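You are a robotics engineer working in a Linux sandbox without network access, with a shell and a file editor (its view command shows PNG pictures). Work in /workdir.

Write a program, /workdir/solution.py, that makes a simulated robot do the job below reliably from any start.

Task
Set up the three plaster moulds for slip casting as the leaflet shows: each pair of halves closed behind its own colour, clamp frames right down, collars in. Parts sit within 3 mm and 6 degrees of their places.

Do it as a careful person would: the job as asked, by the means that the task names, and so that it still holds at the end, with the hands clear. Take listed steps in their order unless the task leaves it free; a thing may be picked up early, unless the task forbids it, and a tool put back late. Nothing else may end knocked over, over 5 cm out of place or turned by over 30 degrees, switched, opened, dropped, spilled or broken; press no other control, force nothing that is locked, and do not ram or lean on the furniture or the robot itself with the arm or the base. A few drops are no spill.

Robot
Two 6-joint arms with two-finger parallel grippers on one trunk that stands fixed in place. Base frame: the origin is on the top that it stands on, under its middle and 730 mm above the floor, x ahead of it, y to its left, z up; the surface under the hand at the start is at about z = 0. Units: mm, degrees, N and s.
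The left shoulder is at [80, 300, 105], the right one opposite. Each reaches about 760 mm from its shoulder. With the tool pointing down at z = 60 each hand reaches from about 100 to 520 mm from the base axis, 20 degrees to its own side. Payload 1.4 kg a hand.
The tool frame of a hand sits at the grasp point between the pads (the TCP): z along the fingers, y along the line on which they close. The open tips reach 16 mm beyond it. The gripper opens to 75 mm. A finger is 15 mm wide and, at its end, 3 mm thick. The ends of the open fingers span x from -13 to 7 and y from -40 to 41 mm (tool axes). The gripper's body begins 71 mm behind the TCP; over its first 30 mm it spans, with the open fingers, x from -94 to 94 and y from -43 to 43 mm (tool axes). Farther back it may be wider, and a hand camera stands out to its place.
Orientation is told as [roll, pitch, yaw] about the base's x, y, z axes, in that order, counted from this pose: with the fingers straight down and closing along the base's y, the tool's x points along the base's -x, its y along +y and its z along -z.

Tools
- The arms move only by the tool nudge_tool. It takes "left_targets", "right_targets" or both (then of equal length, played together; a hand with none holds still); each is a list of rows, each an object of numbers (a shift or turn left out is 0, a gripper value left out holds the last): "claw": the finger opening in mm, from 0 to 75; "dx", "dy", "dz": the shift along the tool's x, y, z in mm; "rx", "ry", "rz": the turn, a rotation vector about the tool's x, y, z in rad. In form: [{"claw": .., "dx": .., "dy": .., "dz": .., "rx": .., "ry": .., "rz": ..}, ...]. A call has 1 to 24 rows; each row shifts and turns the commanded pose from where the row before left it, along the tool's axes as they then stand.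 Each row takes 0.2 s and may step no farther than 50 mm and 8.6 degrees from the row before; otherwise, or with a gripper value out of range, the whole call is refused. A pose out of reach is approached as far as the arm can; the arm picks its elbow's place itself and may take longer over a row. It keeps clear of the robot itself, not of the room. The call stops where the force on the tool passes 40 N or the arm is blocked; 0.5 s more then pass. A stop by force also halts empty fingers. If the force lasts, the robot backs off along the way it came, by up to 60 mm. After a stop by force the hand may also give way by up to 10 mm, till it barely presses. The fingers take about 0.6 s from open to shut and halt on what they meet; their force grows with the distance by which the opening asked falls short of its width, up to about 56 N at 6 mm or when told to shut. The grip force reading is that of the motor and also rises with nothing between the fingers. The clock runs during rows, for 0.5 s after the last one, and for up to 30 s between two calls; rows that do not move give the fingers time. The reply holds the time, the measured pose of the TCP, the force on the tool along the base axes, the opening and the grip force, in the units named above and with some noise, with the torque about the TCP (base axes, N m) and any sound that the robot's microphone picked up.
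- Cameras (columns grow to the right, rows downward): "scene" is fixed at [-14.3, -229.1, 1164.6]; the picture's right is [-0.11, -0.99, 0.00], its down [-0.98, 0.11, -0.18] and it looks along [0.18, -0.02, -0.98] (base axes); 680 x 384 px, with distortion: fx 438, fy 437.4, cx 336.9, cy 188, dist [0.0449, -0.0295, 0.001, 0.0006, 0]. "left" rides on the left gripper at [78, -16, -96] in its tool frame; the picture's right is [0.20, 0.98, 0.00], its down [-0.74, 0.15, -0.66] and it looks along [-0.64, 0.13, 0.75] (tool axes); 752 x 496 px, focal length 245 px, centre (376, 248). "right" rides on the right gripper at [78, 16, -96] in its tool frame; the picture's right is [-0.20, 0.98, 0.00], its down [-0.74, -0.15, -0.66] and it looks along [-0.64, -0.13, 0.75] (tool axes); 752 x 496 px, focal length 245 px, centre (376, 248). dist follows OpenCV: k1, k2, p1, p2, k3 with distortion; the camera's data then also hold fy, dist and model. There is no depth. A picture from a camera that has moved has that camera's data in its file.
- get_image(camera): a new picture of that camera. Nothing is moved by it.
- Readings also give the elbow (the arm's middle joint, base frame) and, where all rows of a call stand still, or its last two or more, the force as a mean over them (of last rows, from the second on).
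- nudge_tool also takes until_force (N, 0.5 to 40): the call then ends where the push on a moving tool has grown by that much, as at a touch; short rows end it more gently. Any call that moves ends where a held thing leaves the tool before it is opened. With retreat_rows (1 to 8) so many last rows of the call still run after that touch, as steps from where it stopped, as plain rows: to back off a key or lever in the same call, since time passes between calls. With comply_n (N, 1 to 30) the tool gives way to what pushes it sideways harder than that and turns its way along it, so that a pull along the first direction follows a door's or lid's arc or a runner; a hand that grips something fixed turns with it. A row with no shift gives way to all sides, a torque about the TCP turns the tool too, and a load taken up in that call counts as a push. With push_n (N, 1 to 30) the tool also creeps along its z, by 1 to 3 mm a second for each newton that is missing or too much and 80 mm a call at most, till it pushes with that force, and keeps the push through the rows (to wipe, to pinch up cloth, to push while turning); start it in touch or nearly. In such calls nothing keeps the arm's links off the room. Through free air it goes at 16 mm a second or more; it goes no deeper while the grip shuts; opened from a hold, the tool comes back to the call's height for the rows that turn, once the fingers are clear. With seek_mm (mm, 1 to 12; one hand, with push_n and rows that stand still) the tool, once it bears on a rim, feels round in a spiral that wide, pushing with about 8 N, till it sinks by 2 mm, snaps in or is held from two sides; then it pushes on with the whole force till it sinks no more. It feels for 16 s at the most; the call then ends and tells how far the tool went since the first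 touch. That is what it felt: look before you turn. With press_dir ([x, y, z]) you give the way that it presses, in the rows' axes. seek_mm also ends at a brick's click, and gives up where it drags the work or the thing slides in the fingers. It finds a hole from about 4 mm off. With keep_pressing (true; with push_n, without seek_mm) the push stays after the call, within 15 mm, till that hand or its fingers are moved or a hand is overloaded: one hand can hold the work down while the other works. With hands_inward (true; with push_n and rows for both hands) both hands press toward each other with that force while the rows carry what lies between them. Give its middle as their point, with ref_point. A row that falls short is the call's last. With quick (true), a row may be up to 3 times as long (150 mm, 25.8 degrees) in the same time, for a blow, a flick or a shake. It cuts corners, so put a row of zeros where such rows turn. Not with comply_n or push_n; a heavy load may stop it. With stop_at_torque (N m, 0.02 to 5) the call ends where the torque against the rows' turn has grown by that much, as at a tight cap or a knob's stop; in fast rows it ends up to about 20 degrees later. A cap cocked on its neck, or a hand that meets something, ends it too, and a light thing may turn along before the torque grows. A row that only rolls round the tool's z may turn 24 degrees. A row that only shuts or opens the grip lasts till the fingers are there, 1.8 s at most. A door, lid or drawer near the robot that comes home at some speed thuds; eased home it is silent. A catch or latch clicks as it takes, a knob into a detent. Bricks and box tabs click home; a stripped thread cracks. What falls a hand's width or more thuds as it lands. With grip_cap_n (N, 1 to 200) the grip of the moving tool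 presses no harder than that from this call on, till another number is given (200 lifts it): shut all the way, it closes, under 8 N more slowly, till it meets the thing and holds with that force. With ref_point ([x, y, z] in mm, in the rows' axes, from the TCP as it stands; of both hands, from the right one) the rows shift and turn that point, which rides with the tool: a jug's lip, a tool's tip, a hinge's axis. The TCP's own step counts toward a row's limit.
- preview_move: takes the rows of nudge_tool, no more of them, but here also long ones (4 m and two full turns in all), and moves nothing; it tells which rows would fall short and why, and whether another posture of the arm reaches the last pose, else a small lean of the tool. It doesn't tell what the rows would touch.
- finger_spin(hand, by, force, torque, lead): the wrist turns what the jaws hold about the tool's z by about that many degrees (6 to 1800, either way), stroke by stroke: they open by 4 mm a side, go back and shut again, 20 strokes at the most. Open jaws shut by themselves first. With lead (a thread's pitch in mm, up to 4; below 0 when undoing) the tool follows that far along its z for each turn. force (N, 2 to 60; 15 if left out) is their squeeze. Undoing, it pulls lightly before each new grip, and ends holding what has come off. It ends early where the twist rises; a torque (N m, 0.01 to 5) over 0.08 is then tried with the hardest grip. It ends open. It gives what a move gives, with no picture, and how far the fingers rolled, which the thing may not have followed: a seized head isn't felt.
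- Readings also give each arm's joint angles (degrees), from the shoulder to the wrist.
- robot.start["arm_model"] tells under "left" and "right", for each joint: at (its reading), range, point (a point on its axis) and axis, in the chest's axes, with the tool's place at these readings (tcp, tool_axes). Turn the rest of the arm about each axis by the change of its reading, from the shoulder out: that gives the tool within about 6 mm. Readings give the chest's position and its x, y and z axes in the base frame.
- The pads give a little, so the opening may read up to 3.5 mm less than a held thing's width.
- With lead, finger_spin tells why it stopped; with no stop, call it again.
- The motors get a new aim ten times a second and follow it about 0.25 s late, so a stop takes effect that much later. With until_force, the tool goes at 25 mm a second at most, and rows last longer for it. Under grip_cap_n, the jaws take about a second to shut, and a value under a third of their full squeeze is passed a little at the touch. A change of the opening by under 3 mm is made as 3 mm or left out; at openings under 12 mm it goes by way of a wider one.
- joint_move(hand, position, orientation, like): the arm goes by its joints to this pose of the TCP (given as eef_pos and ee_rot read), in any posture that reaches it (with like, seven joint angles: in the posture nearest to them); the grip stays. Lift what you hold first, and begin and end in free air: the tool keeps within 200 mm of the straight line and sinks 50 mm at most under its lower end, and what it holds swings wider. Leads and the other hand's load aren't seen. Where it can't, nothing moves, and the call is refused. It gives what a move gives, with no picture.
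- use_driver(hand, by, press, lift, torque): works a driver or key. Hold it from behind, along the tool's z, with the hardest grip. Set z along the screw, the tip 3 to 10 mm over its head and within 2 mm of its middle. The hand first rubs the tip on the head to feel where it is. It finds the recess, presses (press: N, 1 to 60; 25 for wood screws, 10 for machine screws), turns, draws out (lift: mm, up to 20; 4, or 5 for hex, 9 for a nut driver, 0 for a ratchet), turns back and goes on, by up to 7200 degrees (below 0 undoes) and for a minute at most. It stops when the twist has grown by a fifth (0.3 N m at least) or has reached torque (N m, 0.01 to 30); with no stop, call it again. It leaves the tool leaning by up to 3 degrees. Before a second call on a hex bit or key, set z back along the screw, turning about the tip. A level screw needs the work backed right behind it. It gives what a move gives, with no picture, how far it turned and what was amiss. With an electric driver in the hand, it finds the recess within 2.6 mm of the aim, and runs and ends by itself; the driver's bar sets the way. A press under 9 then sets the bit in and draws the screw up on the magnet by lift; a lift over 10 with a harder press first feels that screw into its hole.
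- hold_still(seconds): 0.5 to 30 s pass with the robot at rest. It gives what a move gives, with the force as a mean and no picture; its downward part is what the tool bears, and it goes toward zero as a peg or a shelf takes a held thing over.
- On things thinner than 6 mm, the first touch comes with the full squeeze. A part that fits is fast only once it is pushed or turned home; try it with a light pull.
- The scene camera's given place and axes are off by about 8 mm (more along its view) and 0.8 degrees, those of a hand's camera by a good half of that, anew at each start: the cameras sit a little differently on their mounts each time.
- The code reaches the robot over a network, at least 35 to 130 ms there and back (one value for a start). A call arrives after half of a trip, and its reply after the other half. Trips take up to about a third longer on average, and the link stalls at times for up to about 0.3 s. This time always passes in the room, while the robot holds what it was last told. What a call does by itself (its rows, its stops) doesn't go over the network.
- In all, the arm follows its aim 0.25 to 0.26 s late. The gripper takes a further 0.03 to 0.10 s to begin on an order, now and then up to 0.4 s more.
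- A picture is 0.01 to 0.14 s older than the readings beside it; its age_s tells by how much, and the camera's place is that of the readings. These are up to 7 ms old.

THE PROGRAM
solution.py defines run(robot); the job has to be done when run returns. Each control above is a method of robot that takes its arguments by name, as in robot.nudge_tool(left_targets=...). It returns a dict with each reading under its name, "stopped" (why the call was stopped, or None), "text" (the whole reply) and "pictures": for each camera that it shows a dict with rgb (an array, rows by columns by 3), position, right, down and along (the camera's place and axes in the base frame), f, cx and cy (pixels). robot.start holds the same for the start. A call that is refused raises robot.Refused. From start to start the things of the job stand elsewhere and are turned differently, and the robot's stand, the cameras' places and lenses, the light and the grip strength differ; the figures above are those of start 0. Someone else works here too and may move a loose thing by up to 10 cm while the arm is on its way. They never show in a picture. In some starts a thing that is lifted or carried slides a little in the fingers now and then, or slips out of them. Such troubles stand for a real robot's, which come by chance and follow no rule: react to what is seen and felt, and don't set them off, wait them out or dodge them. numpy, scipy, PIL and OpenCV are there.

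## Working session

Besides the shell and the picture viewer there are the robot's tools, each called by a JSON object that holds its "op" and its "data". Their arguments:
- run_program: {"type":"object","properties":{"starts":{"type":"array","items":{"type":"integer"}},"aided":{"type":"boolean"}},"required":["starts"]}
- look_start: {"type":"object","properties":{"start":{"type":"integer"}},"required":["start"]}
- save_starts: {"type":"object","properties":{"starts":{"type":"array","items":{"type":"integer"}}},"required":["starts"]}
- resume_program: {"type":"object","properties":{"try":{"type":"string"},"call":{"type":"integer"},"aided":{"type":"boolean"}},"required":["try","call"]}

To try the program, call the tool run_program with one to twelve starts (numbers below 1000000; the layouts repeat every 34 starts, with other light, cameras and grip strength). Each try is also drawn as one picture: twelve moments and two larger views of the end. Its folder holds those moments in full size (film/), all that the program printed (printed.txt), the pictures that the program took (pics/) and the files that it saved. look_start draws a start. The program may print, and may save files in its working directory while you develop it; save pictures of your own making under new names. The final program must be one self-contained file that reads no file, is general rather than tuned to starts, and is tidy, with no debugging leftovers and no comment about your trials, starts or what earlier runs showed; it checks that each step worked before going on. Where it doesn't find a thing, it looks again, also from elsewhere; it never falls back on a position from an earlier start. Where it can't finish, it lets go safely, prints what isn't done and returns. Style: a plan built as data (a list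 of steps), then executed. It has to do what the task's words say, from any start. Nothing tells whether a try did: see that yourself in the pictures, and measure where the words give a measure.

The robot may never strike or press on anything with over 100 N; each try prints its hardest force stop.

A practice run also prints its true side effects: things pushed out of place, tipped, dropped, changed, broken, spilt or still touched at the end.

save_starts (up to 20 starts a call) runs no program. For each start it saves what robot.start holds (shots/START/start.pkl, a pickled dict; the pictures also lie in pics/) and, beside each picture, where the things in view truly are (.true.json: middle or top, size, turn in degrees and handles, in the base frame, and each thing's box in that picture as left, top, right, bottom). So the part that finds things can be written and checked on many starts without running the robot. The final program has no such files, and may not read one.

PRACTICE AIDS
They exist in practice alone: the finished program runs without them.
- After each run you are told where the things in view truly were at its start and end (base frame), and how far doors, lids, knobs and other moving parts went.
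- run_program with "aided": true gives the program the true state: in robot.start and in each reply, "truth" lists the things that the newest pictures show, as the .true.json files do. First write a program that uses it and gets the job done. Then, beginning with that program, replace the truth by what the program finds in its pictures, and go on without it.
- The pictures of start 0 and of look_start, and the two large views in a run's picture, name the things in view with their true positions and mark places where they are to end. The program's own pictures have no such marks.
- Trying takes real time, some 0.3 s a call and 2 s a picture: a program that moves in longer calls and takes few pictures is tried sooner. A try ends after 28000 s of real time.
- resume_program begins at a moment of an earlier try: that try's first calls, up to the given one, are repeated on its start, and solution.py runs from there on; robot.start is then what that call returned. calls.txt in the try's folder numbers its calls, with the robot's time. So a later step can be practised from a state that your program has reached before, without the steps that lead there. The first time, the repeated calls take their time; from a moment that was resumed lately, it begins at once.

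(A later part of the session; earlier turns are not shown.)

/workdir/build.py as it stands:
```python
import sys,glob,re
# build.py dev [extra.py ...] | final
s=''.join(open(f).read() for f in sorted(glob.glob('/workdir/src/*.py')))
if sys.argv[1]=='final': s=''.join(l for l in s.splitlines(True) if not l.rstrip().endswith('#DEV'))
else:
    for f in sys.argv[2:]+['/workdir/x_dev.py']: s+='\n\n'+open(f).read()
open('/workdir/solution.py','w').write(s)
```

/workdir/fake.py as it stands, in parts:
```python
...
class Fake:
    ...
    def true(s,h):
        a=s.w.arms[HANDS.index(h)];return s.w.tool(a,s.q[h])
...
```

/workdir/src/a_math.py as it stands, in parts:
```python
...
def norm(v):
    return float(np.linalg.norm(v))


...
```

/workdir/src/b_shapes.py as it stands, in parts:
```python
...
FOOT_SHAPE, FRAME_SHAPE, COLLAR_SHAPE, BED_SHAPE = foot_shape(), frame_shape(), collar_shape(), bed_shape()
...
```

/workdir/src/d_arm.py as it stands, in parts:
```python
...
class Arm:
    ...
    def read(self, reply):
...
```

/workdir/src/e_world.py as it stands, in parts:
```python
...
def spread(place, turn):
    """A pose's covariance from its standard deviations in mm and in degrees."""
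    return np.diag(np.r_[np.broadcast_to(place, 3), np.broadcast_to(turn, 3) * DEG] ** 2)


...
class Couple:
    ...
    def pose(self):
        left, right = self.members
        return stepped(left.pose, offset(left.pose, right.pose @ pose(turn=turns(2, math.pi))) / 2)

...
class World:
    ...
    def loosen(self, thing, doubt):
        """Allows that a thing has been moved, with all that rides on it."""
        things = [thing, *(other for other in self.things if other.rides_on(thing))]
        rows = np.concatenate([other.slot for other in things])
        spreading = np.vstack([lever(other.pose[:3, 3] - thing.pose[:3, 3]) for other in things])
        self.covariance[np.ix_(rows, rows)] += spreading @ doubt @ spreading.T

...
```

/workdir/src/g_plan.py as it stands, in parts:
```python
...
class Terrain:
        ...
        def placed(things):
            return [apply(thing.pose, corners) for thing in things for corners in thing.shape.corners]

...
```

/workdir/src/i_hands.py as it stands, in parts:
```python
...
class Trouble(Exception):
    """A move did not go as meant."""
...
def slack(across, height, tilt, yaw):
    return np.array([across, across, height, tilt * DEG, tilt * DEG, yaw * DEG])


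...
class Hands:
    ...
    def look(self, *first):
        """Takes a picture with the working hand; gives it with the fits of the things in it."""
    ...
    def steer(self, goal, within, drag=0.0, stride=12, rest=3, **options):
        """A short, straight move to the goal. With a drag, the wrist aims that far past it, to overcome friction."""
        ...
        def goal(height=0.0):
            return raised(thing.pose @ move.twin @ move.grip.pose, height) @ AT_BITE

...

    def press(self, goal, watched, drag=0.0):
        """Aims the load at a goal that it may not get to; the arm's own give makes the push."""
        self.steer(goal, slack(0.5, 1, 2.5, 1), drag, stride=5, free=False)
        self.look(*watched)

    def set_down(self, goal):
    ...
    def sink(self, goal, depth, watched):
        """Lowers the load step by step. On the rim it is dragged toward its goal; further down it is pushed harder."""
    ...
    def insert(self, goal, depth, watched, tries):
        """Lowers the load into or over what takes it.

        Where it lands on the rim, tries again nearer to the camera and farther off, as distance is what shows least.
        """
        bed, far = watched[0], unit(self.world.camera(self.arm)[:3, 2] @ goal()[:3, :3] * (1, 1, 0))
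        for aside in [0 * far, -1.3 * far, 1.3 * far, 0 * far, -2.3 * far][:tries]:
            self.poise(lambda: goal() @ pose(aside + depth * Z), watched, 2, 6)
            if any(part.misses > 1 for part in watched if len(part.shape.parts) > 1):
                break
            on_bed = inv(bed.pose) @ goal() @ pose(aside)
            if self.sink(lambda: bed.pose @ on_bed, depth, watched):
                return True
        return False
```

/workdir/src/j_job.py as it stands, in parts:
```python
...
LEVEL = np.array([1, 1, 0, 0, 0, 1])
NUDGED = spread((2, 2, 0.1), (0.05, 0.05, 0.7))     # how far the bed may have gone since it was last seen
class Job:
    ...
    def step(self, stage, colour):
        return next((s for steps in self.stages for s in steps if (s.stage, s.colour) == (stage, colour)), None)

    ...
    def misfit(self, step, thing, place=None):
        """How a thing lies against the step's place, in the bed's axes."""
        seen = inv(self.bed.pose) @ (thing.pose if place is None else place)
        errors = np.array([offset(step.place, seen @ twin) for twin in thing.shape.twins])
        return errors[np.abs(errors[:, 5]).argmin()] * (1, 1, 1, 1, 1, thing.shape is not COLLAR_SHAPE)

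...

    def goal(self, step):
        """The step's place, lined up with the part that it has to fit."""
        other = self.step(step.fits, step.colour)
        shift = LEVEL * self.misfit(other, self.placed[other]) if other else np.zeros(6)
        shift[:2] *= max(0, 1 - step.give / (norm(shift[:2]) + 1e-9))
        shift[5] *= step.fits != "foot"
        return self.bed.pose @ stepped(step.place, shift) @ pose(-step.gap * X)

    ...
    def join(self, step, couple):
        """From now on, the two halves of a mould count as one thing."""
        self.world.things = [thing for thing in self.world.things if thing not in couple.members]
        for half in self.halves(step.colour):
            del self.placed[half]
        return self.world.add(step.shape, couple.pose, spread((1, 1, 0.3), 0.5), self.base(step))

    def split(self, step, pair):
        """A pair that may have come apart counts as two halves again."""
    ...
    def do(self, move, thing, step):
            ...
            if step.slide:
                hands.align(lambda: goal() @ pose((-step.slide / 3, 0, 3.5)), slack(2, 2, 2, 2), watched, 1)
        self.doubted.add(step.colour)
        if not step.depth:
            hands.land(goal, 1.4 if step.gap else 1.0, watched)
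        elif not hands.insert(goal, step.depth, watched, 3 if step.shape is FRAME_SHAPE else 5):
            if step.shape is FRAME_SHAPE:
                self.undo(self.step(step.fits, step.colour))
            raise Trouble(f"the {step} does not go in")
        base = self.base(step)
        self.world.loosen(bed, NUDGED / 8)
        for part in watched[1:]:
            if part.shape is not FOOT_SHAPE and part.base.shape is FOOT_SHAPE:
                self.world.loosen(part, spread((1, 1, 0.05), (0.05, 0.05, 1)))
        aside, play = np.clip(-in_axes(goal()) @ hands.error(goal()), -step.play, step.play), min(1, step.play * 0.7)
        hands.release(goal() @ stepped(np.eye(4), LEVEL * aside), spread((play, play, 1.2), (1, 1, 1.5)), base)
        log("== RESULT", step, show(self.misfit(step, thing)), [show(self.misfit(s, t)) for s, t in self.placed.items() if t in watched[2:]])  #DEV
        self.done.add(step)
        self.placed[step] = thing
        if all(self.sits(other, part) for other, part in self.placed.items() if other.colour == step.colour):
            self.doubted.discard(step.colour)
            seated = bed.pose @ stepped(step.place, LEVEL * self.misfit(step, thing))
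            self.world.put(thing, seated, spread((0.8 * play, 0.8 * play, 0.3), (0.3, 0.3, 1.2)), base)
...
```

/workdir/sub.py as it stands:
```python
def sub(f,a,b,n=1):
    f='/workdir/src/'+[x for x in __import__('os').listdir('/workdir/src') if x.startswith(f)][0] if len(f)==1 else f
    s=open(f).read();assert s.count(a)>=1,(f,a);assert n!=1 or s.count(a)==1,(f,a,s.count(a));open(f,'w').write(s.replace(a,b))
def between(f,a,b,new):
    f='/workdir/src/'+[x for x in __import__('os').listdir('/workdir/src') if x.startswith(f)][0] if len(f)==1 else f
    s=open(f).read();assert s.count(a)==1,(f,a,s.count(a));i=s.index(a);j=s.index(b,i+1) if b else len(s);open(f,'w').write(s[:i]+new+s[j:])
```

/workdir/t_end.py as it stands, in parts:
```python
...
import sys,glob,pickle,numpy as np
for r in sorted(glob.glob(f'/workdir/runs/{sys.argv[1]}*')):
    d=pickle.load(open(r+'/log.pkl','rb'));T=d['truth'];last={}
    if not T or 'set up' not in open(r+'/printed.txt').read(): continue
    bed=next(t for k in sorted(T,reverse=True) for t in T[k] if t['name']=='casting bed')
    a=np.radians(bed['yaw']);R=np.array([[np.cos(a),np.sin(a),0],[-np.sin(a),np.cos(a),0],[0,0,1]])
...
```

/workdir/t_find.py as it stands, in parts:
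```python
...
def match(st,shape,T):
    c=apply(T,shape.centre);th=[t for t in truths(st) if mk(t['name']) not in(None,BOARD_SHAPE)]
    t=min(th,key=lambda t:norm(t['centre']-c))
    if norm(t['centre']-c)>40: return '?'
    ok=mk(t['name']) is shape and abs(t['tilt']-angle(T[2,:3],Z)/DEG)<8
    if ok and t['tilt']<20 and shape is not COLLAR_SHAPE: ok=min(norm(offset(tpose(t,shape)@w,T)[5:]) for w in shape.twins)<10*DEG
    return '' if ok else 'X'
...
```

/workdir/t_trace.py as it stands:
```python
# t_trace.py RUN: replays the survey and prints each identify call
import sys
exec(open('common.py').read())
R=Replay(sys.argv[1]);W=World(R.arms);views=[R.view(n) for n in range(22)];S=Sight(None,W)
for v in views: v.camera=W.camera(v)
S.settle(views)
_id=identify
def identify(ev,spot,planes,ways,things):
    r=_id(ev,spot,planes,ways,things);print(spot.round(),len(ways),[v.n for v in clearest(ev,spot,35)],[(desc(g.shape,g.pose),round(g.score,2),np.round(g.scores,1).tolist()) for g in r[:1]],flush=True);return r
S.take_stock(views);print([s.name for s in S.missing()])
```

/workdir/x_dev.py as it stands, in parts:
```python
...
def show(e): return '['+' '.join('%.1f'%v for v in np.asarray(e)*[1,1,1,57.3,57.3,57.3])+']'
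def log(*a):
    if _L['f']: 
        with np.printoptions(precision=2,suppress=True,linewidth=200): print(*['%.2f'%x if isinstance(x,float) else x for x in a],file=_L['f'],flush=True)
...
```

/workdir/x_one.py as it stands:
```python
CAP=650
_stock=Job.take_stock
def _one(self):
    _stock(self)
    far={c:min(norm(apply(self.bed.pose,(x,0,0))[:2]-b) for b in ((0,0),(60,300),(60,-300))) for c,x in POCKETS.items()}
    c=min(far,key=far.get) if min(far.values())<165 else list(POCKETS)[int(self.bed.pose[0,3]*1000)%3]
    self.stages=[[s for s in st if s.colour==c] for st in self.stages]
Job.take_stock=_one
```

```bash
cd /workdir && for s in 137 149 150 164; do echo --- $s; grep -h "== RESULT\|== SEEN\|== TROUBLE" runs/020_start$s/log.txt | cut -c1-220 | grep -v "foot of\|left half of\|right half of" | head -40; done
```

```text
--- 137
== TROUBLE the green half is not where it was
== RESULT closed pair of the red mould [-0.1 1.0 0.3 0.8 -0.0 0.1] []
== RESULT closed pair of the blue mould [-0.5 1.1 0.6 0.4 -0.1 -0.6] []
== RESULT closed pair of the green mould [0.3 -1.2 1.6 0.4 0.1 -0.1] []
== RESULT frame of the red mould [-0.5 0.8 0.8 -0.1 -0.5 -0.4] ['[-0.1 1.4 -0.1 0.5 -0.2 -0.2]']
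== RESULT frame of the blue mould [0.4 0.8 0.7 1.2 -0.0 -0.4] ['[0.0 1.0 0.5 0.3 -0.1 -0.3]']
== RESULT frame of the green mould [-0.1 -1.5 0.1 0.1 1.5 -0.5] ['[-0.3 -0.7 0.8 0.2 -0.6 -0.3]']
== RESULT collar of the blue mould [-1.1 0.6 0.6 0.3 -0.1 -0.0] ['[-0.1 0.7 0.5 0.4 -0.3 -0.3]', '[-0.2 0.6 0.4 0.2 -0.7 -0.2]']
== RESULT collar of the red mould [-1.2 0.6 0.7 0.2 -0.0 -0.0] ['[-0.5 1.0 0.1 0.5 -0.3 -0.3]', '[-1.3 1.0 0.4 0.2 -0.7 -0.3]']
== RESULT collar of the green mould [-1.8 -0.9 1.0 0.2 -0.1 0.0] ['[-1.9 -0.1 1.2 0.3 -0.8 0.3]', '[0.1 -0.8 1.2 0.2 -1.1 0.2]']
== SEEN closed pair of the red mould [0.2 0.7 1.4 -0.4 -0.5 -0.3] [0.79, 0.81]
== SEEN frame of the red mould [-0.7 1.1 0.9 -0.8 -1.0 -0.4] [0.75, 0.83]
== SEEN collar of the red mould [-1.4 0.6 1.3 -0.5 -0.4 0.0] [0.9, 0.95]
== SEEN closed pair of the blue mould [-1.4 -0.2 0.7 0.7 0.1 -0.4] [0.81, 0.77]
== SEEN frame of the blue mould [-1.2 -0.6 1.2 0.3 -0.2 -0.5] [0.77, 0.75]
== SEEN collar of the blue mould [-1.9 -0.8 1.3 0.6 0.1 -0.0] [0.89, 0.92]
== SEEN closed pair of the green mould [-0.4 -1.0 2.0 0.6 -0.9 0.6] [0.73, 0.73]
== SEEN frame of the green mould [1.3 -1.8 1.1 1.0 -1.5 0.4] [0.8, 0.71]
== SEEN collar of the green mould [-0.2 -1.9 1.8 0.4 -0.3 0.0] [0.92, 0.94]
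--- 149
== RESULT closed pair of the blue mould [-0.7 0.3 0.4 0.3 -0.2 0.1] []
== RESULT closed pair of the red mould [0.0 0.8 0.9 0.5 0.1 -0.1] []
== RESULT closed pair of the green mould [-0.1 0.2 0.7 0.5 -0.2 0.0] []
== RESULT frame of the red mould [-0.7 2.0 0.8 1.4 0.1 -0.2] ['[-0.4 2.3 0.5 0.8 -0.2 -0.3]']
== RESULT frame of the blue mould [-0.8 1.2 0.6 1.2 0.0 -0.6] ['[-0.5 0.8 0.2 0.6 0.1 -0.4]']
== TROUBLE the frame is not where it was
== RESULT frame of the green mould [-0.3 -0.7 0.4 1.6 -0.1 -0.5] ['[-0.1 0.1 0.5 0.5 -0.2 -0.6]']
== RESULT collar of the red mould [-0.0 2.3 1.1 0.4 0.2 -0.0] ['[-0.0 1.8 0.5 0.7 -0.1 0.2]', '[-0.6 0.9 0.7 0.2 -0.6 0.4]']
== RESULT collar of the blue mould [-0.9 0.3 0.6 0.5 0.0 -0.0] ['[0.4 0.7 0.2 0.6 -0.2 -0.2]', '[-0.4 0.9 0.5 0.6 -0.1 -0.4]']
== RESULT collar of the green mould [-0.4 -1.0 1.1 0.6 -0.0 -0.0] ['[-0.4 -0.2 0.7 0.4 -0.6 -0.6]', '[0.8 -1.1 0.1 -0.5 -1.1 -0.2]']
== SEEN closed pair of the red mould [0.2 1.6 0.7 0.8 -0.3 0.4] [0.74, 0.6]
== SEEN frame of the red mould [-0.6 0.7 0.6 0.4 -0.9 0.5] [0.79, 0.88]
== SEEN collar of the red mould [-0.6 2.0 1.3 0.3 -0.2 0.0] [0.88, 0.86]
== SEEN closed pair of the blue mould [-0.3 0.0 0.4 0.7 0.2 -0.4] [0.81, 0.67]
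== SEEN frame of the blue mould [-0.8 0.1 0.7 0.5 -0.3 -0.6] [0.89, 0.81]
== SEEN collar of the blue mould [-1.7 -0.4 0.6 0.6 0.2 -0.0] [0.76, 0.91]
== SEEN closed pair of the green mould [-1.1 -0.3 2.1 0.4 -1.0 -0.9] [0.74, 0.74]
== SEEN frame of the green mould [-0.3 -1.3 1.3 -0.1 -1.1 -0.5] [0.92, 0.87]
== SEEN collar of the green mould [-1.6 -1.1 1.5 -0.0 -0.4 -0.0] [0.94, 0.91]
--- 150
== RESULT closed pair of the green mould [-0.6 -1.4 1.5 -0.3 0.1 -0.3] []
== RESULT closed pair of the red mould [0.5 0.7 0.3 0.4 0.4 -0.0] []
== RESULT closed pair of the blue mould [0.4 1.3 -0.4 0.8 -0.0 0.6] []
== RESULT frame of the green mould [-0.9 0.9 0.7 0.4 0.2 -0.6] ['[-0.8 1.4 0.7 0.1 0.1 -0.5]']
== RESULT frame of the red mould [2.2 0.9 -3.0 1.5 -0.1 0.5] ['[1.6 1.7 0.4 0.2 -0.0 0.3]']
== RESULT frame of the blue mould [0.9 0.9 0.5 0.7 0.1 0.5] ['[1.0 1.1 0.0 0.2 -0.1 0.5]']
== TROUBLE the collar is not where it was
== RESULT collar of the green mould [-0.1 1.2 1.0 -0.0 -0.1 -0.0] ['[-0.6 1.3 0.6 0.0 0.2 -0.7]', '[-0.3 0.9 0.5 0.2 0.5 -0.7]']
== RESULT collar of the blue mould [1.3 1.5 0.9 0.0 -0.1 0.0] ['[1.4 0.7 0.1 0.1 -0.1 0.3]', '[1.0 0.6 1.1 -0.3 -0.4 0.4]']
== RESULT collar of the red mould [2.9 -0.1 0.8 -0.2 -0.0 -0.0] ['[2.5 0.8 0.6 0.2 0.1 0.1]', '[2.2 0.9 0.6 -0.5 -0.3 0.4]']
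== SEEN closed pair of the red mould [2.2 1.1 0.6 0.3 -0.2 0.1] [0.65, 0.78]
== SEEN frame of the red mould [1.9 1.4 -0.4 0.0 -0.7 0.3] [0.76, 0.79]
== SEEN collar of the red mould [2.7 0.2 0.7 -0.1 -0.2 -0.0] [0.84, 0.91]
== SEEN closed pair of the blue mould [1.7 0.5 0.5 -0.1 -0.4 0.4] [0.65, 0.84]
== SEEN frame of the blue mould [1.1 0.6 0.5 -0.5 -1.3 0.5] [0.67, 0.82]
== SEEN collar of the blue mould [1.4 1.6 1.1 0.1 -0.3 0.0] [0.92, 0.91]
== SEEN closed pair of the green mould [-0.6 0.4 0.9 0.0 0.2 -0.4] [0.81, 0.72]
== SEEN frame of the green mould [-0.4 0.3 0.9 0.2 0.9 -0.5] [0.88, 0.92]
== SEEN collar of the green mould [-0.3 0.3 0.8 0.1 0.3 0.0] [0.95, 0.9]
--- 164
== RESULT closed pair of the green mould [0.5 -1.9 1.3 -1.2 -0.8 0.3] []
== TROUBLE the red pair does not come down in its place
== RESULT closed pair of the blue mould [0.8 -1.4 -0.3 -1.0 0.1 0.2] []
== RESULT closed pair of the red mould [0.9 0.4 0.5 -0.3 0.1 -1.8] []
== RESULT frame of the green mould [1.5 0.8 -2.4 -0.9 -0.1 0.5] ['[0.5 0.1 0.4 0.1 -0.3 0.6]']
== RESULT frame of the red mould [1.9 -0.0 1.3 -0.8 -0.6 -1.4] ['[1.7 1.7 0.5 0.4 -0.2 -1.4]']
== RESULT frame of the blue mould [1.4 0.3 0.0 1.2 0.4 -0.7] ['[1.7 0.7 0.0 0.5 0.0 -0.3]']
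== RESULT collar of the green mould [1.1 -0.1 0.4 0.0 -0.5 0.0] ['[0.9 -0.2 0.6 0.2 -0.3 0.8]', '[1.4 -0.5 0.8 0.3 0.3 0.8]']
== RESULT collar of the red mould [4.3 1.8 0.0 0.0 -0.2 -0.0] ['[3.5 1.3 1.0 0.4 0.0 -2.0]', '[3.0 0.4 1.0 0.0 -0.1 -1.8]']
== SEEN closed pair of the red mould [2.3 0.7 0.6 -0.1 0.2 -1.6] [0.67, 0.68]
== SEEN frame of the red mould [2.2 0.3 -0.3 -0.6 -0.5 -1.5] [0.86, 0.74]
== SEEN collar of the red mould [3.5 1.4 0.1 0.1 -0.3 -0.0] [0.79, 0.95]
== RESULT collar of the red mould [3.0 -0.8 0.2 -0.1 -0.1 -0.0] ['[2.7 -1.0 2.9 -0.2 0.1 -1.5]', '[2.8 -0.3 0.4 -1.3 -0.6 -1.8]']
== SEEN closed pair of the red mould [1.8 -1.1 2.7 -0.1 0.5 -1.1] [0.7, 0.77]
== SEEN frame of the red mould [1.9 -0.3 -0.2 -1.0 -0.2 -1.2] [0.84, 0.73]
== SEEN collar of the red mould [2.2 -1.1 0.2 0.2 -0.0 -0.0] [0.83, 0.92]
== RESULT collar of the blue mould [1.5 -0.3 0.7 -0.0 -0.1 -0.0] ['[2.0 -0.4 0.0 0.2 -0.1 -0.4]', '[1.8 0.3 0.8 0.1 -0.1 -0.5]']
== SEEN closed pair of the red mould [2.4 -1.1 1.7 0.1 0.8 -1.5] [0.69, 0.75]
== SEEN frame of the red mould [2.4 -0.6 0.3 -0.6 -0.8 -1.3] [0.81, 0.71]
== SEEN collar of the red mould [2.3 -1.3 0.2 0.5 -0.1 -0.0] [0.82, 0.95]
== SEEN closed pair of the blue mould [2.3 0.2 0.5 0.5 -0.3 -0.3] [0.79, 0.87]
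== SEEN frame of the blue mould [2.0 0.6 0.0 0.5 -1.1 -0.3] [0.79, 0.81]
== SEEN collar of the blue mould [1.4 0.3 0.4 0.3 -0.0 0.0] [0.75, 0.84]
== SEEN closed pair of the green mould [1.2 -0.4 0.7 -0.1 -0.3 0.7] [0.73, 0.79]
== SEEN frame of the green mould [1.7 -0.5 1.3 -0.1 -0.3 0.7] [0.87, 0.67]
== SEEN collar of the green mould [1.9 -0.1 0.7 0.4 -0.1 -0.0] [0.75, 0.9]
```

```bash
cd /workdir && cat > t_drift.py <<'E'
# t_drift.py RUN: changes of the true places of things on the bed, with the step being done
import sys,glob,pickle,re,numpy as np
r=glob.glob(f'/workdir/runs/{sys.argv[1]}*')[0];T=pickle.load(open(r+'/log.pkl','rb'))['truth']
act={};cur='';last=''
for l in open(r+'/log.txt'):
    if l.startswith('== DO'): cur=' '.join(l.split()[2:7]).replace('of the ','').replace(' mould','')
    if l.startswith('== RESULT'): cur='-'
    if l.split()[0] in('dip','sinking','landing','steer','travel','closed'): last=l.split()[0]
    m=re.match(r'look (\d+)',l)
    if m: act[int(m[1])]=cur+':'+last
seen={}
for n in sorted(T):
    bed=next((t for t in T[n] if t['name']=='casting bed'),None)
    if not bed: continue
    a=np.radians(bed['yaw']);R=np.array([[np.cos(a),np.sin(a),0],[-np.sin(a),np.cos(a),0],[0,0,1]])
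    for t in T[n]:
        if 'half' not in t['name'] or t['name'][:4]!=sys.argv[2][:4]: continue
        p=R@(np.array(t['centre'])-bed['centre'])-[0,3,0];k=int(np.clip(round(p[0]/105),-1,1))
        if abs(p[0])<150 and abs(p[1])<20:
            side='LR'[int(p[0]-105*k>0)];key=(tuple(t['centre']),tuple(bed['centre']),bed['yaw'])
            if seen.get(side)!=key and t['centre'][2]<85:
                print(n,side,t['centre'],'bed',bed['centre'],bed['yaw'],bed['tilt'],'rel %.1f %.1f'%(p[0]-105*k-12.5*(1 if side=='R' else -1),p[1]),act.get(n,''))
            seen[side]=key
E
python t_drift.py 020_start164 short | tail -42; python t_drift.py 020_start150 short | tail -22
```

```text
277 L [301.0, 99.0, 64.0] bed [188.0, 125.0, 18.0] 169.0 2 rel 1.6 1.0 left half red:dip
278 L [299.0, 99.0, 67.0] bed [188.0, 125.0, 18.0] 169.0 3 rel 3.6 1.3 left half red:landing
282 L [299.0, 99.0, 67.0] bed [187.0, 125.0, 18.0] 169.0 3 rel 2.6 1.2 right half red:closed
284 R [271.0, 105.0, 69.0] bed [187.0, 125.0, 18.0] 169.0 3 rel 6.2 0.6 right half red:steer
285 R [272.0, 105.0, 69.0] bed [187.0, 125.0, 18.0] 169.0 3 rel 5.2 0.4 right half red:steer
286 R [272.0, 105.0, 68.0] bed [187.0, 125.0, 18.0] 169.0 3 rel 5.2 0.4 right half red:steer
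287 R [272.0, 105.0, 66.0] bed [187.0, 125.0, 18.0] 169.0 3 rel 5.2 0.4 right half red:steer
288 R [273.0, 105.0, 71.0] bed [187.0, 125.0, 18.0] 169.0 3 rel 4.3 0.2 right half red:steer
288 L [301.0, 99.0, 68.0] bed [187.0, 125.0, 18.0] 169.0 3 rel 0.6 0.8 right half red:steer
290 R [273.0, 104.0, 65.0] bed [188.0, 125.0, 18.0] 169.0 2 rel 5.1 1.4 right half red:dip
290 L [301.0, 99.0, 66.0] bed [188.0, 125.0, 18.0] 169.0 2 rel 1.6 1.0 right half red:dip
291 R [272.0, 104.0, 66.0] bed [187.0, 125.0, 18.0] 169.0 3 rel 5.1 1.4 right half red:landing
291 L [300.0, 99.0, 68.0] bed [187.0, 125.0, 18.0] 169.0 3 rel 1.6 1.0 right half red:landing
299 L [300.0, 99.0, 67.0] bed [187.0, 125.0, 18.0] 169.0 3 rel 1.6 1.0 closed pair blue:dip
300 L [300.0, 99.0, 68.0] bed [187.0, 125.0, 18.0] 169.0 3 rel 1.6 1.0 closed pair blue:landing
306 R [274.0, 104.0, 66.0] bed [187.0, 125.0, 18.0] 169.0 3 rel 3.1 1.0 closed pair red:closed
306 L [299.0, 99.0, 67.0] bed [187.0, 125.0, 18.0] 169.0 3 rel 2.6 1.2 closed pair red:closed
329 L [298.0, 99.0, 67.0] bed [187.0, 125.0, 18.0] 169.0 3 rel 3.6 1.3 frame green:steer
341 R [275.0, 105.0, 63.0] bed [187.0, 125.0, 18.0] 169.0 1 rel 2.3 -0.2 frame red:dip
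341 L [300.0, 99.0, 63.0] bed [187.0, 125.0, 18.0] 169.0 1 rel 1.6 1.0 frame red:dip
342 R [275.0, 105.0, 66.0] bed [187.0, 125.0, 18.0] 169.0 3 rel 2.3 -0.2 frame red:steer
342 L [299.0, 99.0, 67.0] bed [187.0, 125.0, 18.0] 169.0 3 rel 2.6 1.2 frame red:steer
343 R [274.0, 104.0, 66.0] bed [187.0, 125.0, 18.0] 169.0 3 rel 3.1 1.0 frame red:steer
343 L [299.0, 98.0, 67.0] bed [187.0, 125.0, 18.0] 169.0 3 rel 2.4 2.1 frame red:steer
344 R [275.0, 104.0, 62.0] bed [188.0, 125.0, 18.0] 169.0 0 rel 3.1 1.0 frame red:steer
344 L [300.0, 99.0, 61.0] bed [188.0, 125.0, 18.0] 169.0 0 rel 2.6 1.2 frame red:steer
345 R [276.0, 105.0, 61.0] bed [188.0, 125.0, 18.0] 169.0 0 rel 2.3 -0.2 frame red:steer
345 L [301.0, 99.0, 61.0] bed [188.0, 125.0, 18.0] 169.0 0 rel 1.6 1.0 frame red:steer
346 R [273.0, 105.0, 66.0] bed [187.0, 125.0, 18.0] 169.0 3 rel 4.3 0.2 frame red:sinking
346 L [298.0, 99.0, 67.0] bed [187.0, 125.0, 18.0] 169.0 3 rel 3.6 1.3 frame red:sinking
384 R [272.0, 105.0, 66.0] bed [187.0, 125.0, 18.0] 169.0 3 rel 5.2 0.4 collar red:closed
389 R [274.0, 105.0, 63.0] bed [187.0, 125.0, 18.0] 169.0 1 rel 3.3 0.0 collar red:steer
389 L [300.0, 99.0, 63.0] bed [187.0, 125.0, 18.0] 169.0 1 rel 1.6 1.0 collar red:steer
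390 R [272.0, 105.0, 66.0] bed [187.0, 125.0, 18.0] 169.0 3 rel 5.2 0.4 collar red:sinking
390 L [297.0, 99.0, 67.0] bed [187.0, 125.0, 18.0] 169.0 3 rel 4.6 1.5 collar red:sinking
400 L [298.0, 99.0, 67.0] bed [187.0, 125.0, 18.0] 169.0 3 rel 3.6 1.3 collar red:dip
401 R [274.0, 105.0, 63.0] bed [187.0, 125.0, 18.0] 169.0 1 rel 3.3 0.0 collar red:steer
401 L [299.0, 99.0, 63.0] bed [187.0, 125.0, 18.0] 169.0 1 rel 2.6 1.2 collar red:steer
402 R [275.0, 106.0, 61.0] bed [187.0, 125.0, 18.0] 169.0 0 rel 2.5 -1.1 collar red:steer
402 L [301.0, 100.0, 61.0] bed [187.0, 125.0, 18.0] 169.0 0 rel 0.8 -0.2 collar red:steer
403 R [272.0, 106.0, 66.0] bed [187.0, 125.0, 18.0] 169.0 3 rel 5.4 -0.6 collar red:sinking
403 L [298.0, 100.0, 67.0] bed [187.0, 125.0, 18.0] 169.0 3 rel 3.8 0.4 collar red:sinking
263 R [280.0, -138.0, 68.0] bed [192.0, -122.0, 18.0] 172.0 3 rel 3.1 0.6 closed pair red:steer
264 L [304.0, -142.0, 69.0] bed [192.0, -122.0, 18.0] 172.0 3 rel 3.8 1.2 closed pair red:steer
265 L [305.0, -142.0, 70.0] bed [192.0, -122.0, 18.0] 172.0 3 rel 2.8 1.1 closed pair red:steer
265 R [280.0, -139.0, 68.0] bed [192.0, -122.0, 18.0] 172.0 3 rel 3.0 1.6 closed pair red:steer
266 L [305.0, -143.0, 66.0] bed [192.0, -122.0, 18.0] 172.0 2 rel 2.7 2.1 closed pair red:dip
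266 R [280.0, -139.0, 65.0] bed [192.0, -122.0, 18.0] 172.0 2 rel 3.0 1.6 closed pair red:dip
267 L [305.0, -142.0, 68.0] bed [192.0, -122.0, 18.0] 172.0 3 rel 2.8 1.1 closed pair red:steer
267 R [280.0, -139.0, 67.0] bed [192.0, -122.0, 18.0] 172.0 3 rel 3.0 1.6 closed pair red:steer
268 L [305.0, -142.0, 70.0] bed [192.0, -122.0, 18.0] 172.0 3 rel 2.8 1.1 closed pair red:steer
268 R [280.0, -138.0, 69.0] bed [192.0, -122.0, 18.0] 172.0 3 rel 3.1 0.6 closed pair red:steer
269 L [305.0, -142.0, 66.0] bed [192.0, -122.0, 18.0] 172.0 2 rel 2.8 1.1 closed pair red:dip
269 R [280.0, -138.0, 65.0] bed [192.0, -122.0, 18.0] 172.0 2 rel 3.1 0.6 closed pair red:dip
270 L [304.0, -142.0, 67.0] bed [192.0, -122.0, 18.0] 172.0 3 rel 3.8 1.2 closed pair red:landing
270 R [279.0, -138.0, 66.0] bed [192.0, -122.0, 18.0] 172.0 3 rel 4.1 0.7 closed pair red:landing
277 R [279.0, -138.0, 65.0] bed [192.0, -122.0, 18.0] 172.0 3 rel 4.1 0.7 closed pair blue:dip
278 R [279.0, -138.0, 66.0] bed [192.0, -122.0, 18.0] 172.0 3 rel 4.1 0.7 closed pair blue:landing
296 L [304.0, -142.0, 67.0] bed [191.0, -122.0, 18.0] 172.0 3 rel 2.8 1.1 frame green:sinking
296 R [279.0, -138.0, 66.0] bed [191.0, -122.0, 18.0] 172.0 3 rel 3.1 0.6 frame green:sinking
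310 L [304.0, -143.0, 67.0] bed [191.0, -122.0, 18.0] 172.0 3 rel 2.7 2.1 frame red:steer
310 R [278.0, -139.0, 66.0] bed [191.0, -122.0, 18.0] 172.0 3 rel 4.0 1.7 frame red:steer
355 L [303.0, -143.0, 67.0] bed [191.0, -122.0, 18.0] 172.0 3 rel 3.7 2.2 collar blue:sinking
363 R [277.0, -139.0, 66.0] bed [191.0, -122.0, 18.0] 172.0 3 rel 5.0 1.9 collar red:sinking
```

```bash
cd /workdir && cat > t_res.py <<'E'
# t_res.py RUNprefix: believed and true offsets at each RESULT, along the camera's horizontal view (far) and across it
import sys,glob,pickle,re,numpy as np
rows={}
for r in sorted(glob.glob(f'/workdir/runs/{sys.argv[1]}*')):
    d=pickle.load(open(r+'/log.pkl','rb'));T=d['truth'];V={v['n']:v for v in d['views']}
    if not T: continue
    for l in open(r+'/log.txt'):
        m=re.match(r'look (\d+)',l)
        if m: n=int(m[1])
        m=re.match(r'== RESULT (.*) of the (\w+) mould \[(.*?)\]',l)
        if not m or n not in T: continue
        stage,col,e=m[1],m[2],np.array(m[3].split(),float);k='rbg'.index(col[0])-1
        bed=next(t for j in range(n,-1,-1) for t in T.get(j,[]) if t['name']=='casting bed')
        if bed['tilt']>1: continue
        a=np.radians(bed['yaw']);R=np.array([[np.cos(a),np.sin(a),0],[-np.sin(a),np.cos(a),0],[0,0,1]])
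        got=[]
        for t in T[n]:
            p=R@(np.array(t['centre'])-bed['centre'])-[105*k,3,0];nm=t['name'].split()[-1]
            if abs(p[0])>30 or abs(p[1])>15: continue
            if nm=='half':
                if stage=='closed pair' or stage==('left half','right half')[int(p[0]>0)]: got.append(p[:2]-[12.5*np.sign(p[0]),0])
            elif nm==stage: got.append(p[:2])
        if not got: continue
        far=(R@V[n]['camera'][:3,2])[:2];far/=np.linalg.norm(far);B=np.array([far,[-far[1],far[0]]])
        rows.setdefault(stage,[]).append(np.r_[B@np.mean(got,0),B@e[:2],np.mean(got,0)])
for s,v in rows.items():
    v=np.array(v);f=lambda a:'%5.2f±%.2f %5.2f±%.2f'%(a[:,0].mean(),a[:,0].std(),a[:,1].mean(),a[:,1].std())
    print('%-12s n=%d true(far,side) %s | believed %s | bel-true %s | true(x,y) %s'%(s,len(v),f(v[:,:2]),f(v[:,2:4]),f(v[:,2:4]-v[:,:2]),f(v[:,4:])))
E
python t_res.py 020
```

```text
foot         n=32 true(far,side) -0.10±0.83 -0.08±0.80 | believed -0.10±0.72 -0.12±0.62 | bel-true  0.01±0.51 -0.04±0.60 | true(x,y)  0.06±0.83 -0.07±0.80
left half    n=33 true(far,side)  0.34±1.37 -0.03±0.75 | believed  0.05±1.30 -0.07±0.54 | bel-true -0.29±0.66 -0.05±0.55 | true(x,y) -0.87±1.12  0.29±0.66
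right half   n=31 true(far,side)  0.11±1.72  0.12±1.00 | believed -0.24±1.53  0.09±0.65 | bel-true -0.35±0.95 -0.03±0.81 | true(x,y)  0.89±1.42  0.53±0.95
closed pair  n=22 true(far,side)  0.15±0.66 -0.22±0.75 | believed -0.67±0.50  0.10±0.73 | bel-true -0.82±0.68  0.32±0.56 | true(x,y) -0.13±0.73  0.35±0.64
frame        n=20 true(far,side) -0.24±1.14 -0.27±0.99 | believed -0.33±0.87 -0.42±0.79 | bel-true -0.09±0.95 -0.15±0.69 | true(x,y) -0.06±0.73  0.59±1.25
collar       n=19 true(far,side)  0.70±1.46 -0.26±1.05 | believed  0.47±1.08 -0.26±0.82 | bel-true -0.23±0.75 -0.00±0.90 | true(x,y) -0.28±0.98  0.53±1.57
```

```bash
cd /workdir && cat > /tmp/e2.py <<'E'
exec(open('/workdir/sub.py').read())
sub('i','''    def press(self, goal, watched, drag=0.0):
        """Aims the load at a goal that it may not get to; the arm's own give makes the push."""
        self.steer(goal, slack(0.5, 1, 2.5, 1), drag, stride=5, free=False)
        self.look(*watched)
''','''    def jostle(self, things):
        """Allows that whatever stands on a foot has been pushed about on it."""
        for thing in things:
            if thing.base and thing.base.shape is FOOT_SHAPE:
                self.world.loosen(thing, spread((0.6, 0.6, 0.03), (0.03, 0.03, 0.6)))

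    def press(self, goal, watched, drag=0.0):
        """Aims the load at a goal that it may not get to; the arm's own give makes the push."""
        self.steer(goal, slack(0.5, 1, 2.5, 1), drag, stride=5, free=False)
        self.jostle(watched)
        self.look(*watched)
''')
sub('i','''            if self.sink(lambda: bed.pose @ on_bed, depth, watched):
                return True
        return False''','''            if self.sink(lambda: bed.pose @ on_bed, depth, watched):
                return True
        return False

    def centre(self, goal, watched):
        """Draws the load sideways to the goal, along with what it sits in; pulls the harder while nothing gives."""
        drag, before = 0.0, np.zeros(2)
        for _ in range(5):
            error = self.error(goal())[:2]
            log("centring", drag, show(self.error(goal())))  #DEV
            if norm(error) < 0.9:
                break
            left, before = error @ before / (before @ before + 1e-9), error
            drag = drag + 1.5 if left > 0.6 else drag / 2 if left > 0 else 0.0
            self.press(goal() @ pose(0.4 * Z), watched, drag)''')
sub('j','''    def goal(self, step):
        """The step's place, lined up with the part that it has to fit."""
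        other = self.step(step.fits, step.colour)
        shift = LEVEL * self.misfit(other, self.placed[other]) if other else np.zeros(6)
        shift[:2] *= max(0, 1 - step.give / (norm(shift[:2]) + 1e-9))
''','''    def goal(self, step, engaged=False):
        """The step's place, lined up with the part that it has to fit; once they engage, set off to draw that home."""
        other = self.step(step.fits, step.colour)
        shift = LEVEL * self.misfit(other, self.placed[other]) if other else np.zeros(6)
        off = norm(shift[:2]) + 1e-9
        shift[:2] *= -min(0.5, 0.5 / off) if engaged else max(0, 1 - step.give / off)
''')
sub('j','''            raise Trouble(f"the {step} does not go in")
        base = self.base(step)
        self.world.loosen(bed, NUDGED / 8)
        for part in watched[1:]:
            if part.shape is not FOOT_SHAPE and part.base.shape is FOOT_SHAPE:
                self.world.loosen(part, spread((1, 1, 0.05), (0.05, 0.05, 1)))
        aside, play''','''            raise Trouble(f"the {step} does not go in")
        elif step.fits:
            hands.centre(lambda: self.goal(step, True) @ side, watched)
        base = self.base(step)
        self.world.loosen(bed, NUDGED / 8)
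        hands.jostle(watched)
        aside, play''')
E
python /tmp/e2.py && python build.py dev x_cap.py && cat x_cap.py && export OMP_NUM_THREADS=1 OPENBLAS_NUM_THREADS=1 && (python t_trace.py 020_start156 2>&1 | tail -30 | cut -c1-200) & 
cd /workdir; sleep 5; cat t_why.py; cat t_plan.py; wait
```

```text
CAP=1900
# t_why.py RUN x y stage colour [scene]: explains why there is no route
import sys
exec(open('common.py').read())
def why(r,place,terrain,top=8,only=None):
    W=r.world;R=r.reach(place[None])[0];rows=[]
    for i,k,g in np.argwhere(np.isfinite(R)):
        if only is not None and not only(r.grips[g]): continue
        T=place@r.sides[k,g];P=hand_points(r.grips[g].opening);out=[]
        for TT in (T,raised(T,25)):
            X_=apply(TT,P);pen=terrain.at(terrain.maps[0],X_)-X_[:,2];w=pen.argmax();out.append((round(float(pen[w]),1),P[w].round().tolist(),X_[w].round().tolist()))
        near=max(terrain.cost(T[None],P)[0],terrain.cost(raised(T,25)[None],P)[0]);q=reading(W,W.arms[i],T[None])
        rows.append((near,max(out)[0],HANDS[i],'g%d'%g,'w%d'%r.grips[g].width,'lean',round(angle(r.grips[g].pose[:3,2],-Z)/DEG),'reach',round(float(R[i,k,g]),1),max(out)[1:],'arm',bool(terrain.spares_arm(W.arms[i].linkage,q)[0]),'head',round(float(headroom(W,W.arms[i],q,hand_points(70)[::3])[0]))))
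    print('   ',len(rows),'reachable')
    for x in sorted(rows)[:top]: print('   ',*x)
if __name__=='__main__':
    R=Replay(sys.argv[1]);W,S=R.scene(int(sys.argv[6]) if len(sys.argv)>6 else -1);x,y=map(int,sys.argv[2:4])
    t=min(W.things[2:],key=lambda t:norm(t.centre[:2]-(x,y)));bed=[b for b in W.things if b.shape is BED_SHAPE][0]
    st=[s for stage in leaflet_steps() for s in stage if s.stage==sys.argv[4] and s.colour==sys.argv[5]][0]
    mould=[p for p in W.things[2:] if p is not bed and norm((p.centre-(bed.pose@st.place)[:3,3])[:2])<30]
    r=Router(S,t,lambda *a:0);print(desc(t.shape,t.pose),'mould',[m.shape.name for m in mould]);print('first',np.isfinite(r.first.costs).sum((1,2)),r.first.costs.min((1,2)))
    why(r,t.pose,r.terrain)
    e=ending(r,st,bed.pose@st.place,mould);print('end',np.isfinite(e.costs).sum((1,2)),e.costs.min((1,2)))
    why(r,bed.pose@st.place@pose((-st.gap-st.slide,0,st.depth)),Terrain(S,[t,*mould]),only=lambda g:angle(g.pose[:3,2],-Z)<41*DEG and g.cost<FETCH)
    print('route without risks',r.route(e))
# t_plan.py part nparts: dry-runs the planner on all logged survey scenes (robot's own check taken as headroom > 40)
import sys
exec(open('common.py').read())
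def scenes():
    B={}
    for f in sorted(glob.glob('runs/0[12]*/log.pkl')):
        r=f.split('/')[1]
        if r<'016' or r.startswith('019'): continue
        B[int(r.split('start')[1])%34]=r
    return B
def dry(W,S,verbose=False):
    bed=[t for t in W.things if t.shape is BED_SHAPE][0];done={};out=[]
    risk=lambda arm,tool,op:0 if headroom(W,arm,reading(W,arm,tool[None]),hand_points(op))[0]>40 else np.inf
    for stage in leaflet_steps()[:-1]:
        todo=list(stage)
        while todo:
            opts=[];routers={}
            for st in todo:
                mould=[p for s,p in done.items() if s.colour==st.colour]
                for t in [Couple(st.shape,mould[1:3])] if st.pairs else W.things:
                    if t.shape is st.shape and t not in done.values():
                        r=routers.get(t) or Router(S,t,risk);routers[t]=r
                        m=r.route(ending(r,st,bed.pose@st.place,mould))
                        if m: opts.append((m.cost,st,t,m,mould))
            if not opts: out.append('FAIL:%s %s'%([str(s) for s in todo],[(desc(t.shape,t.pose),np.isfinite(r.first.costs).any()) for t,r in routers.items()]));return out
            c,st,t,m,mould=min(opts,key=lambda o:o[0]);txt=''
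            for k in range(5):
                txt+='%s%d%s'%(m.arm.hand[0],round(angle(m.grip.pose[:3,2],-Z)/DEG),'*'*(m.grip.cost>=FETCH))
                if st.pairs: break
                t.pose=m.goal
                if m.final: break
                r=Router(S,t,risk);m=r.route(ending(r,st,bed.pose@st.place,mould))
            out.append('%s:%.0f'%(txt,c));todo.remove(st)
            if not st.pairs: done[st]=t
        out.append('|')
    return out
if __name__=='__main__':
  for k,r in sorted(scenes().items())[int(sys.argv[1])::int(sys.argv[2])]:
    t0=time.time();R=Replay(r);W,S=R.scene(next((i for i,s in enumerate(R.d['scenes']) if len(s['things'])==18),0));o=dry(W,S);print(k,'%.0fs'%(time.time()-t0),' '.join(o),flush=True)
[124.   8.  24.] 1 [20, 16, 18, 5, 7, 12, 11] [('bed(238,2,18 up[-0. -0.  1.])', np.float64(1.16), [1.4, 1.3, 1.0, 1.4, 1.3])]
[ 264. -528.   52.] 1 [15, 13, 19, 17, 21] [('red half(234,-489,31 up[-0.1  -0.12  0.99])', np.float64(-0.37), [-0.7, -0.0, -0.2, -0.3, -0.8])]
[ 404. -636.   52.] 1 [13, 15, 1, 19, 17, 21] [('red half(415,-633,31 up[-0.  0.  1.])', np.float64(-0.26), [-0.4, -0.0, -0.5, -0.2, -0.3])]
[ 60. 148.  52.] 1 [18, 20, 5, 7] [('red half(64,150,24 up[0.01 0.01 1.  ])', np.float64(0.87), [1.6, 1.3, 0.1, 0.8])]
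[ 320. -276.   52.] 1 [11, 19, 7, 21, 3, 1, 14, 9, 13] [('red half(314,-273,36 up[-0.03  0.02  1.  ])', np.float64(1.01), [1.2, 1.1, 1.7, 1.2, 0.5])]
[308. 352.  76.] 1 [0, 4, 2, 16, 20] [('blue half(311,349,44 up[0. 0. 1.])', np.float64(1.27), [1.7, 1.0, 1.6, 0.9, 1.8])]
[352. 256.  64.] 1 [0, 12, 14, 16, 20, 2] [('green half(345,256,39 up[-0.01  0.    1.  ])', np.float64(1.41), [1.8, 1.8, 1.9, 1.2, 1.1])]
[ 264. -456.   64.] 1 [15, 21, 17, 19, 13] [('green half(271,-450,35 up[0.   0.19 0.98])', np.float64(1.65), [2.0, 1.8, 1.6, 1.0, 2.6])]
[260. 204.  24.] 10 [2, 16, 12, 18, 9, 20] [('foot(261,203,18 up[ 0.   -0.01  1.  ])', np.float64(1.02), [1.2, 1.1, 1.3, 0.8, 1.3])]
[ 136. -236.   24.] 10 [11, 3, 7] [('foot(133,-239,12 up[ 0.02 -0.16  0.99])', np.float64(0.82), [1.2, 0.9])]
[ 380. -468.   24.] 10 [15, 1, 13, 21] [('blue half(396,-479,15 up[ 1.   -0.    0.01])', np.float64(0.66), [0.9, 1.0, 0.4])]
[164. 316.  24.] 10 [10] [('foot(160,310,15 up[ 0.08 -0.17  0.98])', np.float64(0.62), [0.9])]
[ 420. -312.   17.] 1 [11, 1, 9, 21, 19, 7, 13, 3] [('frame(414,-340,19 up[-0.03 -0.01  1.  ])', np.float64(0.96), [1.2, 0.8, 1.3, 1.4, 0.6])]
[ 444. -264.   17.] 1 [11, 1, 9, 21, 19, 7, 13] [('frame(431,-264,3 up[ 0.03 -0.03  1.  ])', np.float64(0.61), [0.5, 0.6, 0.9, 0.6, 1.1])]
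[ 240. -364.   17.] 1 [19, 21, 7] [('frame(225,-351,6 up[-0.02  0.01  1.  ])', np.float64(0.67), [1.0, 0.7])]
[444. 172.  22.] 2 [0, 12, 14, 2] [('collar(437,173,16 up[-0.08  0.04  1.  ])', np.float64(0.76), [1.0, 0.7, 0.9, 0.8])]
[440. 376.  22.] 2 [0, 8, 4, 2, 14, 10, 16, 12] [('collar(430,373,22 up[-0.   -0.01  1.  ])', np.float64(1.0), [0.5, 1.7, 1.1, 0.6, 1.6])]
[448. 248.  22.] 2 [0, 12, 14, 16, 4] [('collar(441,250,17 up[-0.01  0.04  1.  ])', np.float64(0.7), [0.5, 0.3, 1.1, 0.7, 1.1])]
[]
```

```bash
cd /workdir && export OMP_NUM_THREADS=1 OPENBLAS_NUM_THREADS=1 && (python t_why.py 020_start136 260 139 "right half" blue 2>&1 | tail -1 | cut -c1-100,600-; sed 's/r=Router(S,t,lambda \*a:0)/r=Router(S,t,lambda *a:0,True)/' t_why.py > /tmp/t_why2.py; python /tmp/t_why2.py 020_start162 148 -269 "right half" red 2>&1 | tail -12 | cut -c1-160; ONE=1 python fake.py 112 2>&1 | tail -8) > o0.txt 2>&1 &
cd /workdir && export OMP_NUM_THREADS=1 OPENBLAS_NUM_THREADS=1 && timeout 560 python t_plan.py 0 2 > o1.txt 2>&1; wait; cat o0.txt; cut -c1-260 o1.txt
```

```text
       [  0.  ,   0.  ,   0.  ,   1.  ]]), final=False, cost=7.344427649946242)
    0.0 -18.5 left g72 w56 lean 20 reach 6.0 ([-6.0, 38.0, 16.0], [331.0, 147.0, 47.0]) arm True head 275
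    0.0 -18.5 left g73 w56 lean 20 reach 5.3 ([-6.0, 38.0, 16.0], [326.0, 145.0, 47.0]) arm True head 271
route without risks Move(arm=<__main__.Arm object at 0x7f6ee13620d0>, grip=Grip(pose=array([[ 0.77,  0.  , -0.64, -4.57],
       [ 0.  ,  1.  ,  0.  ,  0.  ],
       [ 0.64,  0.  ,  0.77,  6.74],
       [ 0.  ,  0.  ,  0.  ,  1.  ]]), width=56, cost=0.1), twin=array([[1., 0., 0., 0.],
       [0., 1., 0., 0.],
       [0., 0., 1., 0.],
       [0., 0., 0., 1.]]), goal=array([[  -0.16,    0.86,   -0.49,  237.06],
       [   0.24,    0.52,    0.82, -183.58],
       [   0.96,    0.01,   -0.29,   45.5 ],
       [   0.  ,    0.  ,    0.  ,    1.  ]]), final=False, cost=22.392050480841643)
CRASH
clock 37.2
0 32s r10:1 l20:3 r10:5 | r0:0 r0:1 r10:3 | r10:2 r0:2 l0r0:7 | r10:0 l20:1 r10:2 | r10:0 r10:1 r10:4 | r10:0 r10:1 r20:2 |
2 51s l0:0 l20:1 r10:1 | r20:3 r10:4 l50l0:7 | l10:2 r20*l10:9 l90*l50l10:23 | l10:0 l10:0 l10:1 | r10:1 r0:2 r20:2 | l10:0 l10:0 l10:1 |
4 35s l0:0 l0:0 l0:0 | l0:0 l10:0 l10:5 | r10:3 r20l10:6 l0*l10:12 | l10:0 l10:0 l10:0 | r20:1 r30:3 l30:3 | l10:0 l10:0 l10:0 |
6 59s r0:0 l0:0 l10:3 | r10:0 r10:0 l10:1 | l10:0 l0r10:5 r100r50r0:12 | l0:0 r10:0 r10:0 | r10:0 r10:1 r10:1 | l0:0 l10:1 l20:2 |
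10 14s l0:0 l0:0 r0:0 | l10:1 l0:1 r0:1 | r10:1 r20*l10:8 FAIL:['right half of the blue mould'] [('blue half(564,340,14 up[1. 0. 0.])', np.False_)]
14 41s r0:0 r0:0 l10:1 | r0:0 l20:2 l10:3 | l0r10:5 r40*r0:11 r110r50r10:13 | r10:0 r10:0 l20:2 | r10:0 r10:1 r10:2 | r10:0 l20:1 l20:2 |
17 44s l0:0 l10:0 r0l0:5 | l0:0 l10:0 l10:0 | l0:1 r30l0:7 r100l50l0:12 | l0:0 l10:0 l10:0 | r20:1 l20:1 r0l10:4 | l10:0 l10:0 l20:1 |
19 52s l0:0 r20:2 l30:5 | l0:0 l10:4 r10l0:5 | r0l10:6 r30l10:8 l90*l50l10:14 | l10:0 l10:0 r10:1 | r10:1 r20:2 r30:3 | l10:0 l10:0 l10:0 |
22 37s r0:0 l0:0 l10:0 | l10:1 r10:1 l0l10:5 | r0:1 l10:1 r30l10:11 | r10:0 r20:1 l20:1 | r10:0 r20:1 l30:3 | l10:0 l20:1 l20:1 |
26 48s l0:4 l10:5 l0:6 | l0:0 l10:1 l0:1 | l0:0 r0:5 r90*l50l10:20 | l10:0 l10:0 l10:0 | r10:1 r20:2 r30:4 | l10:0 l10:0 l10:0 |
28 47s l0:0 l20:7 l45l0:11 | l0:0 l10:0 l0:1 | l20:3 r0l10:5 r10l0:10 | l0:0 l10:1 l10:5 | r30:2 r30:3 r0l0:5 | l0:0 l10:0 l10:1 |
```

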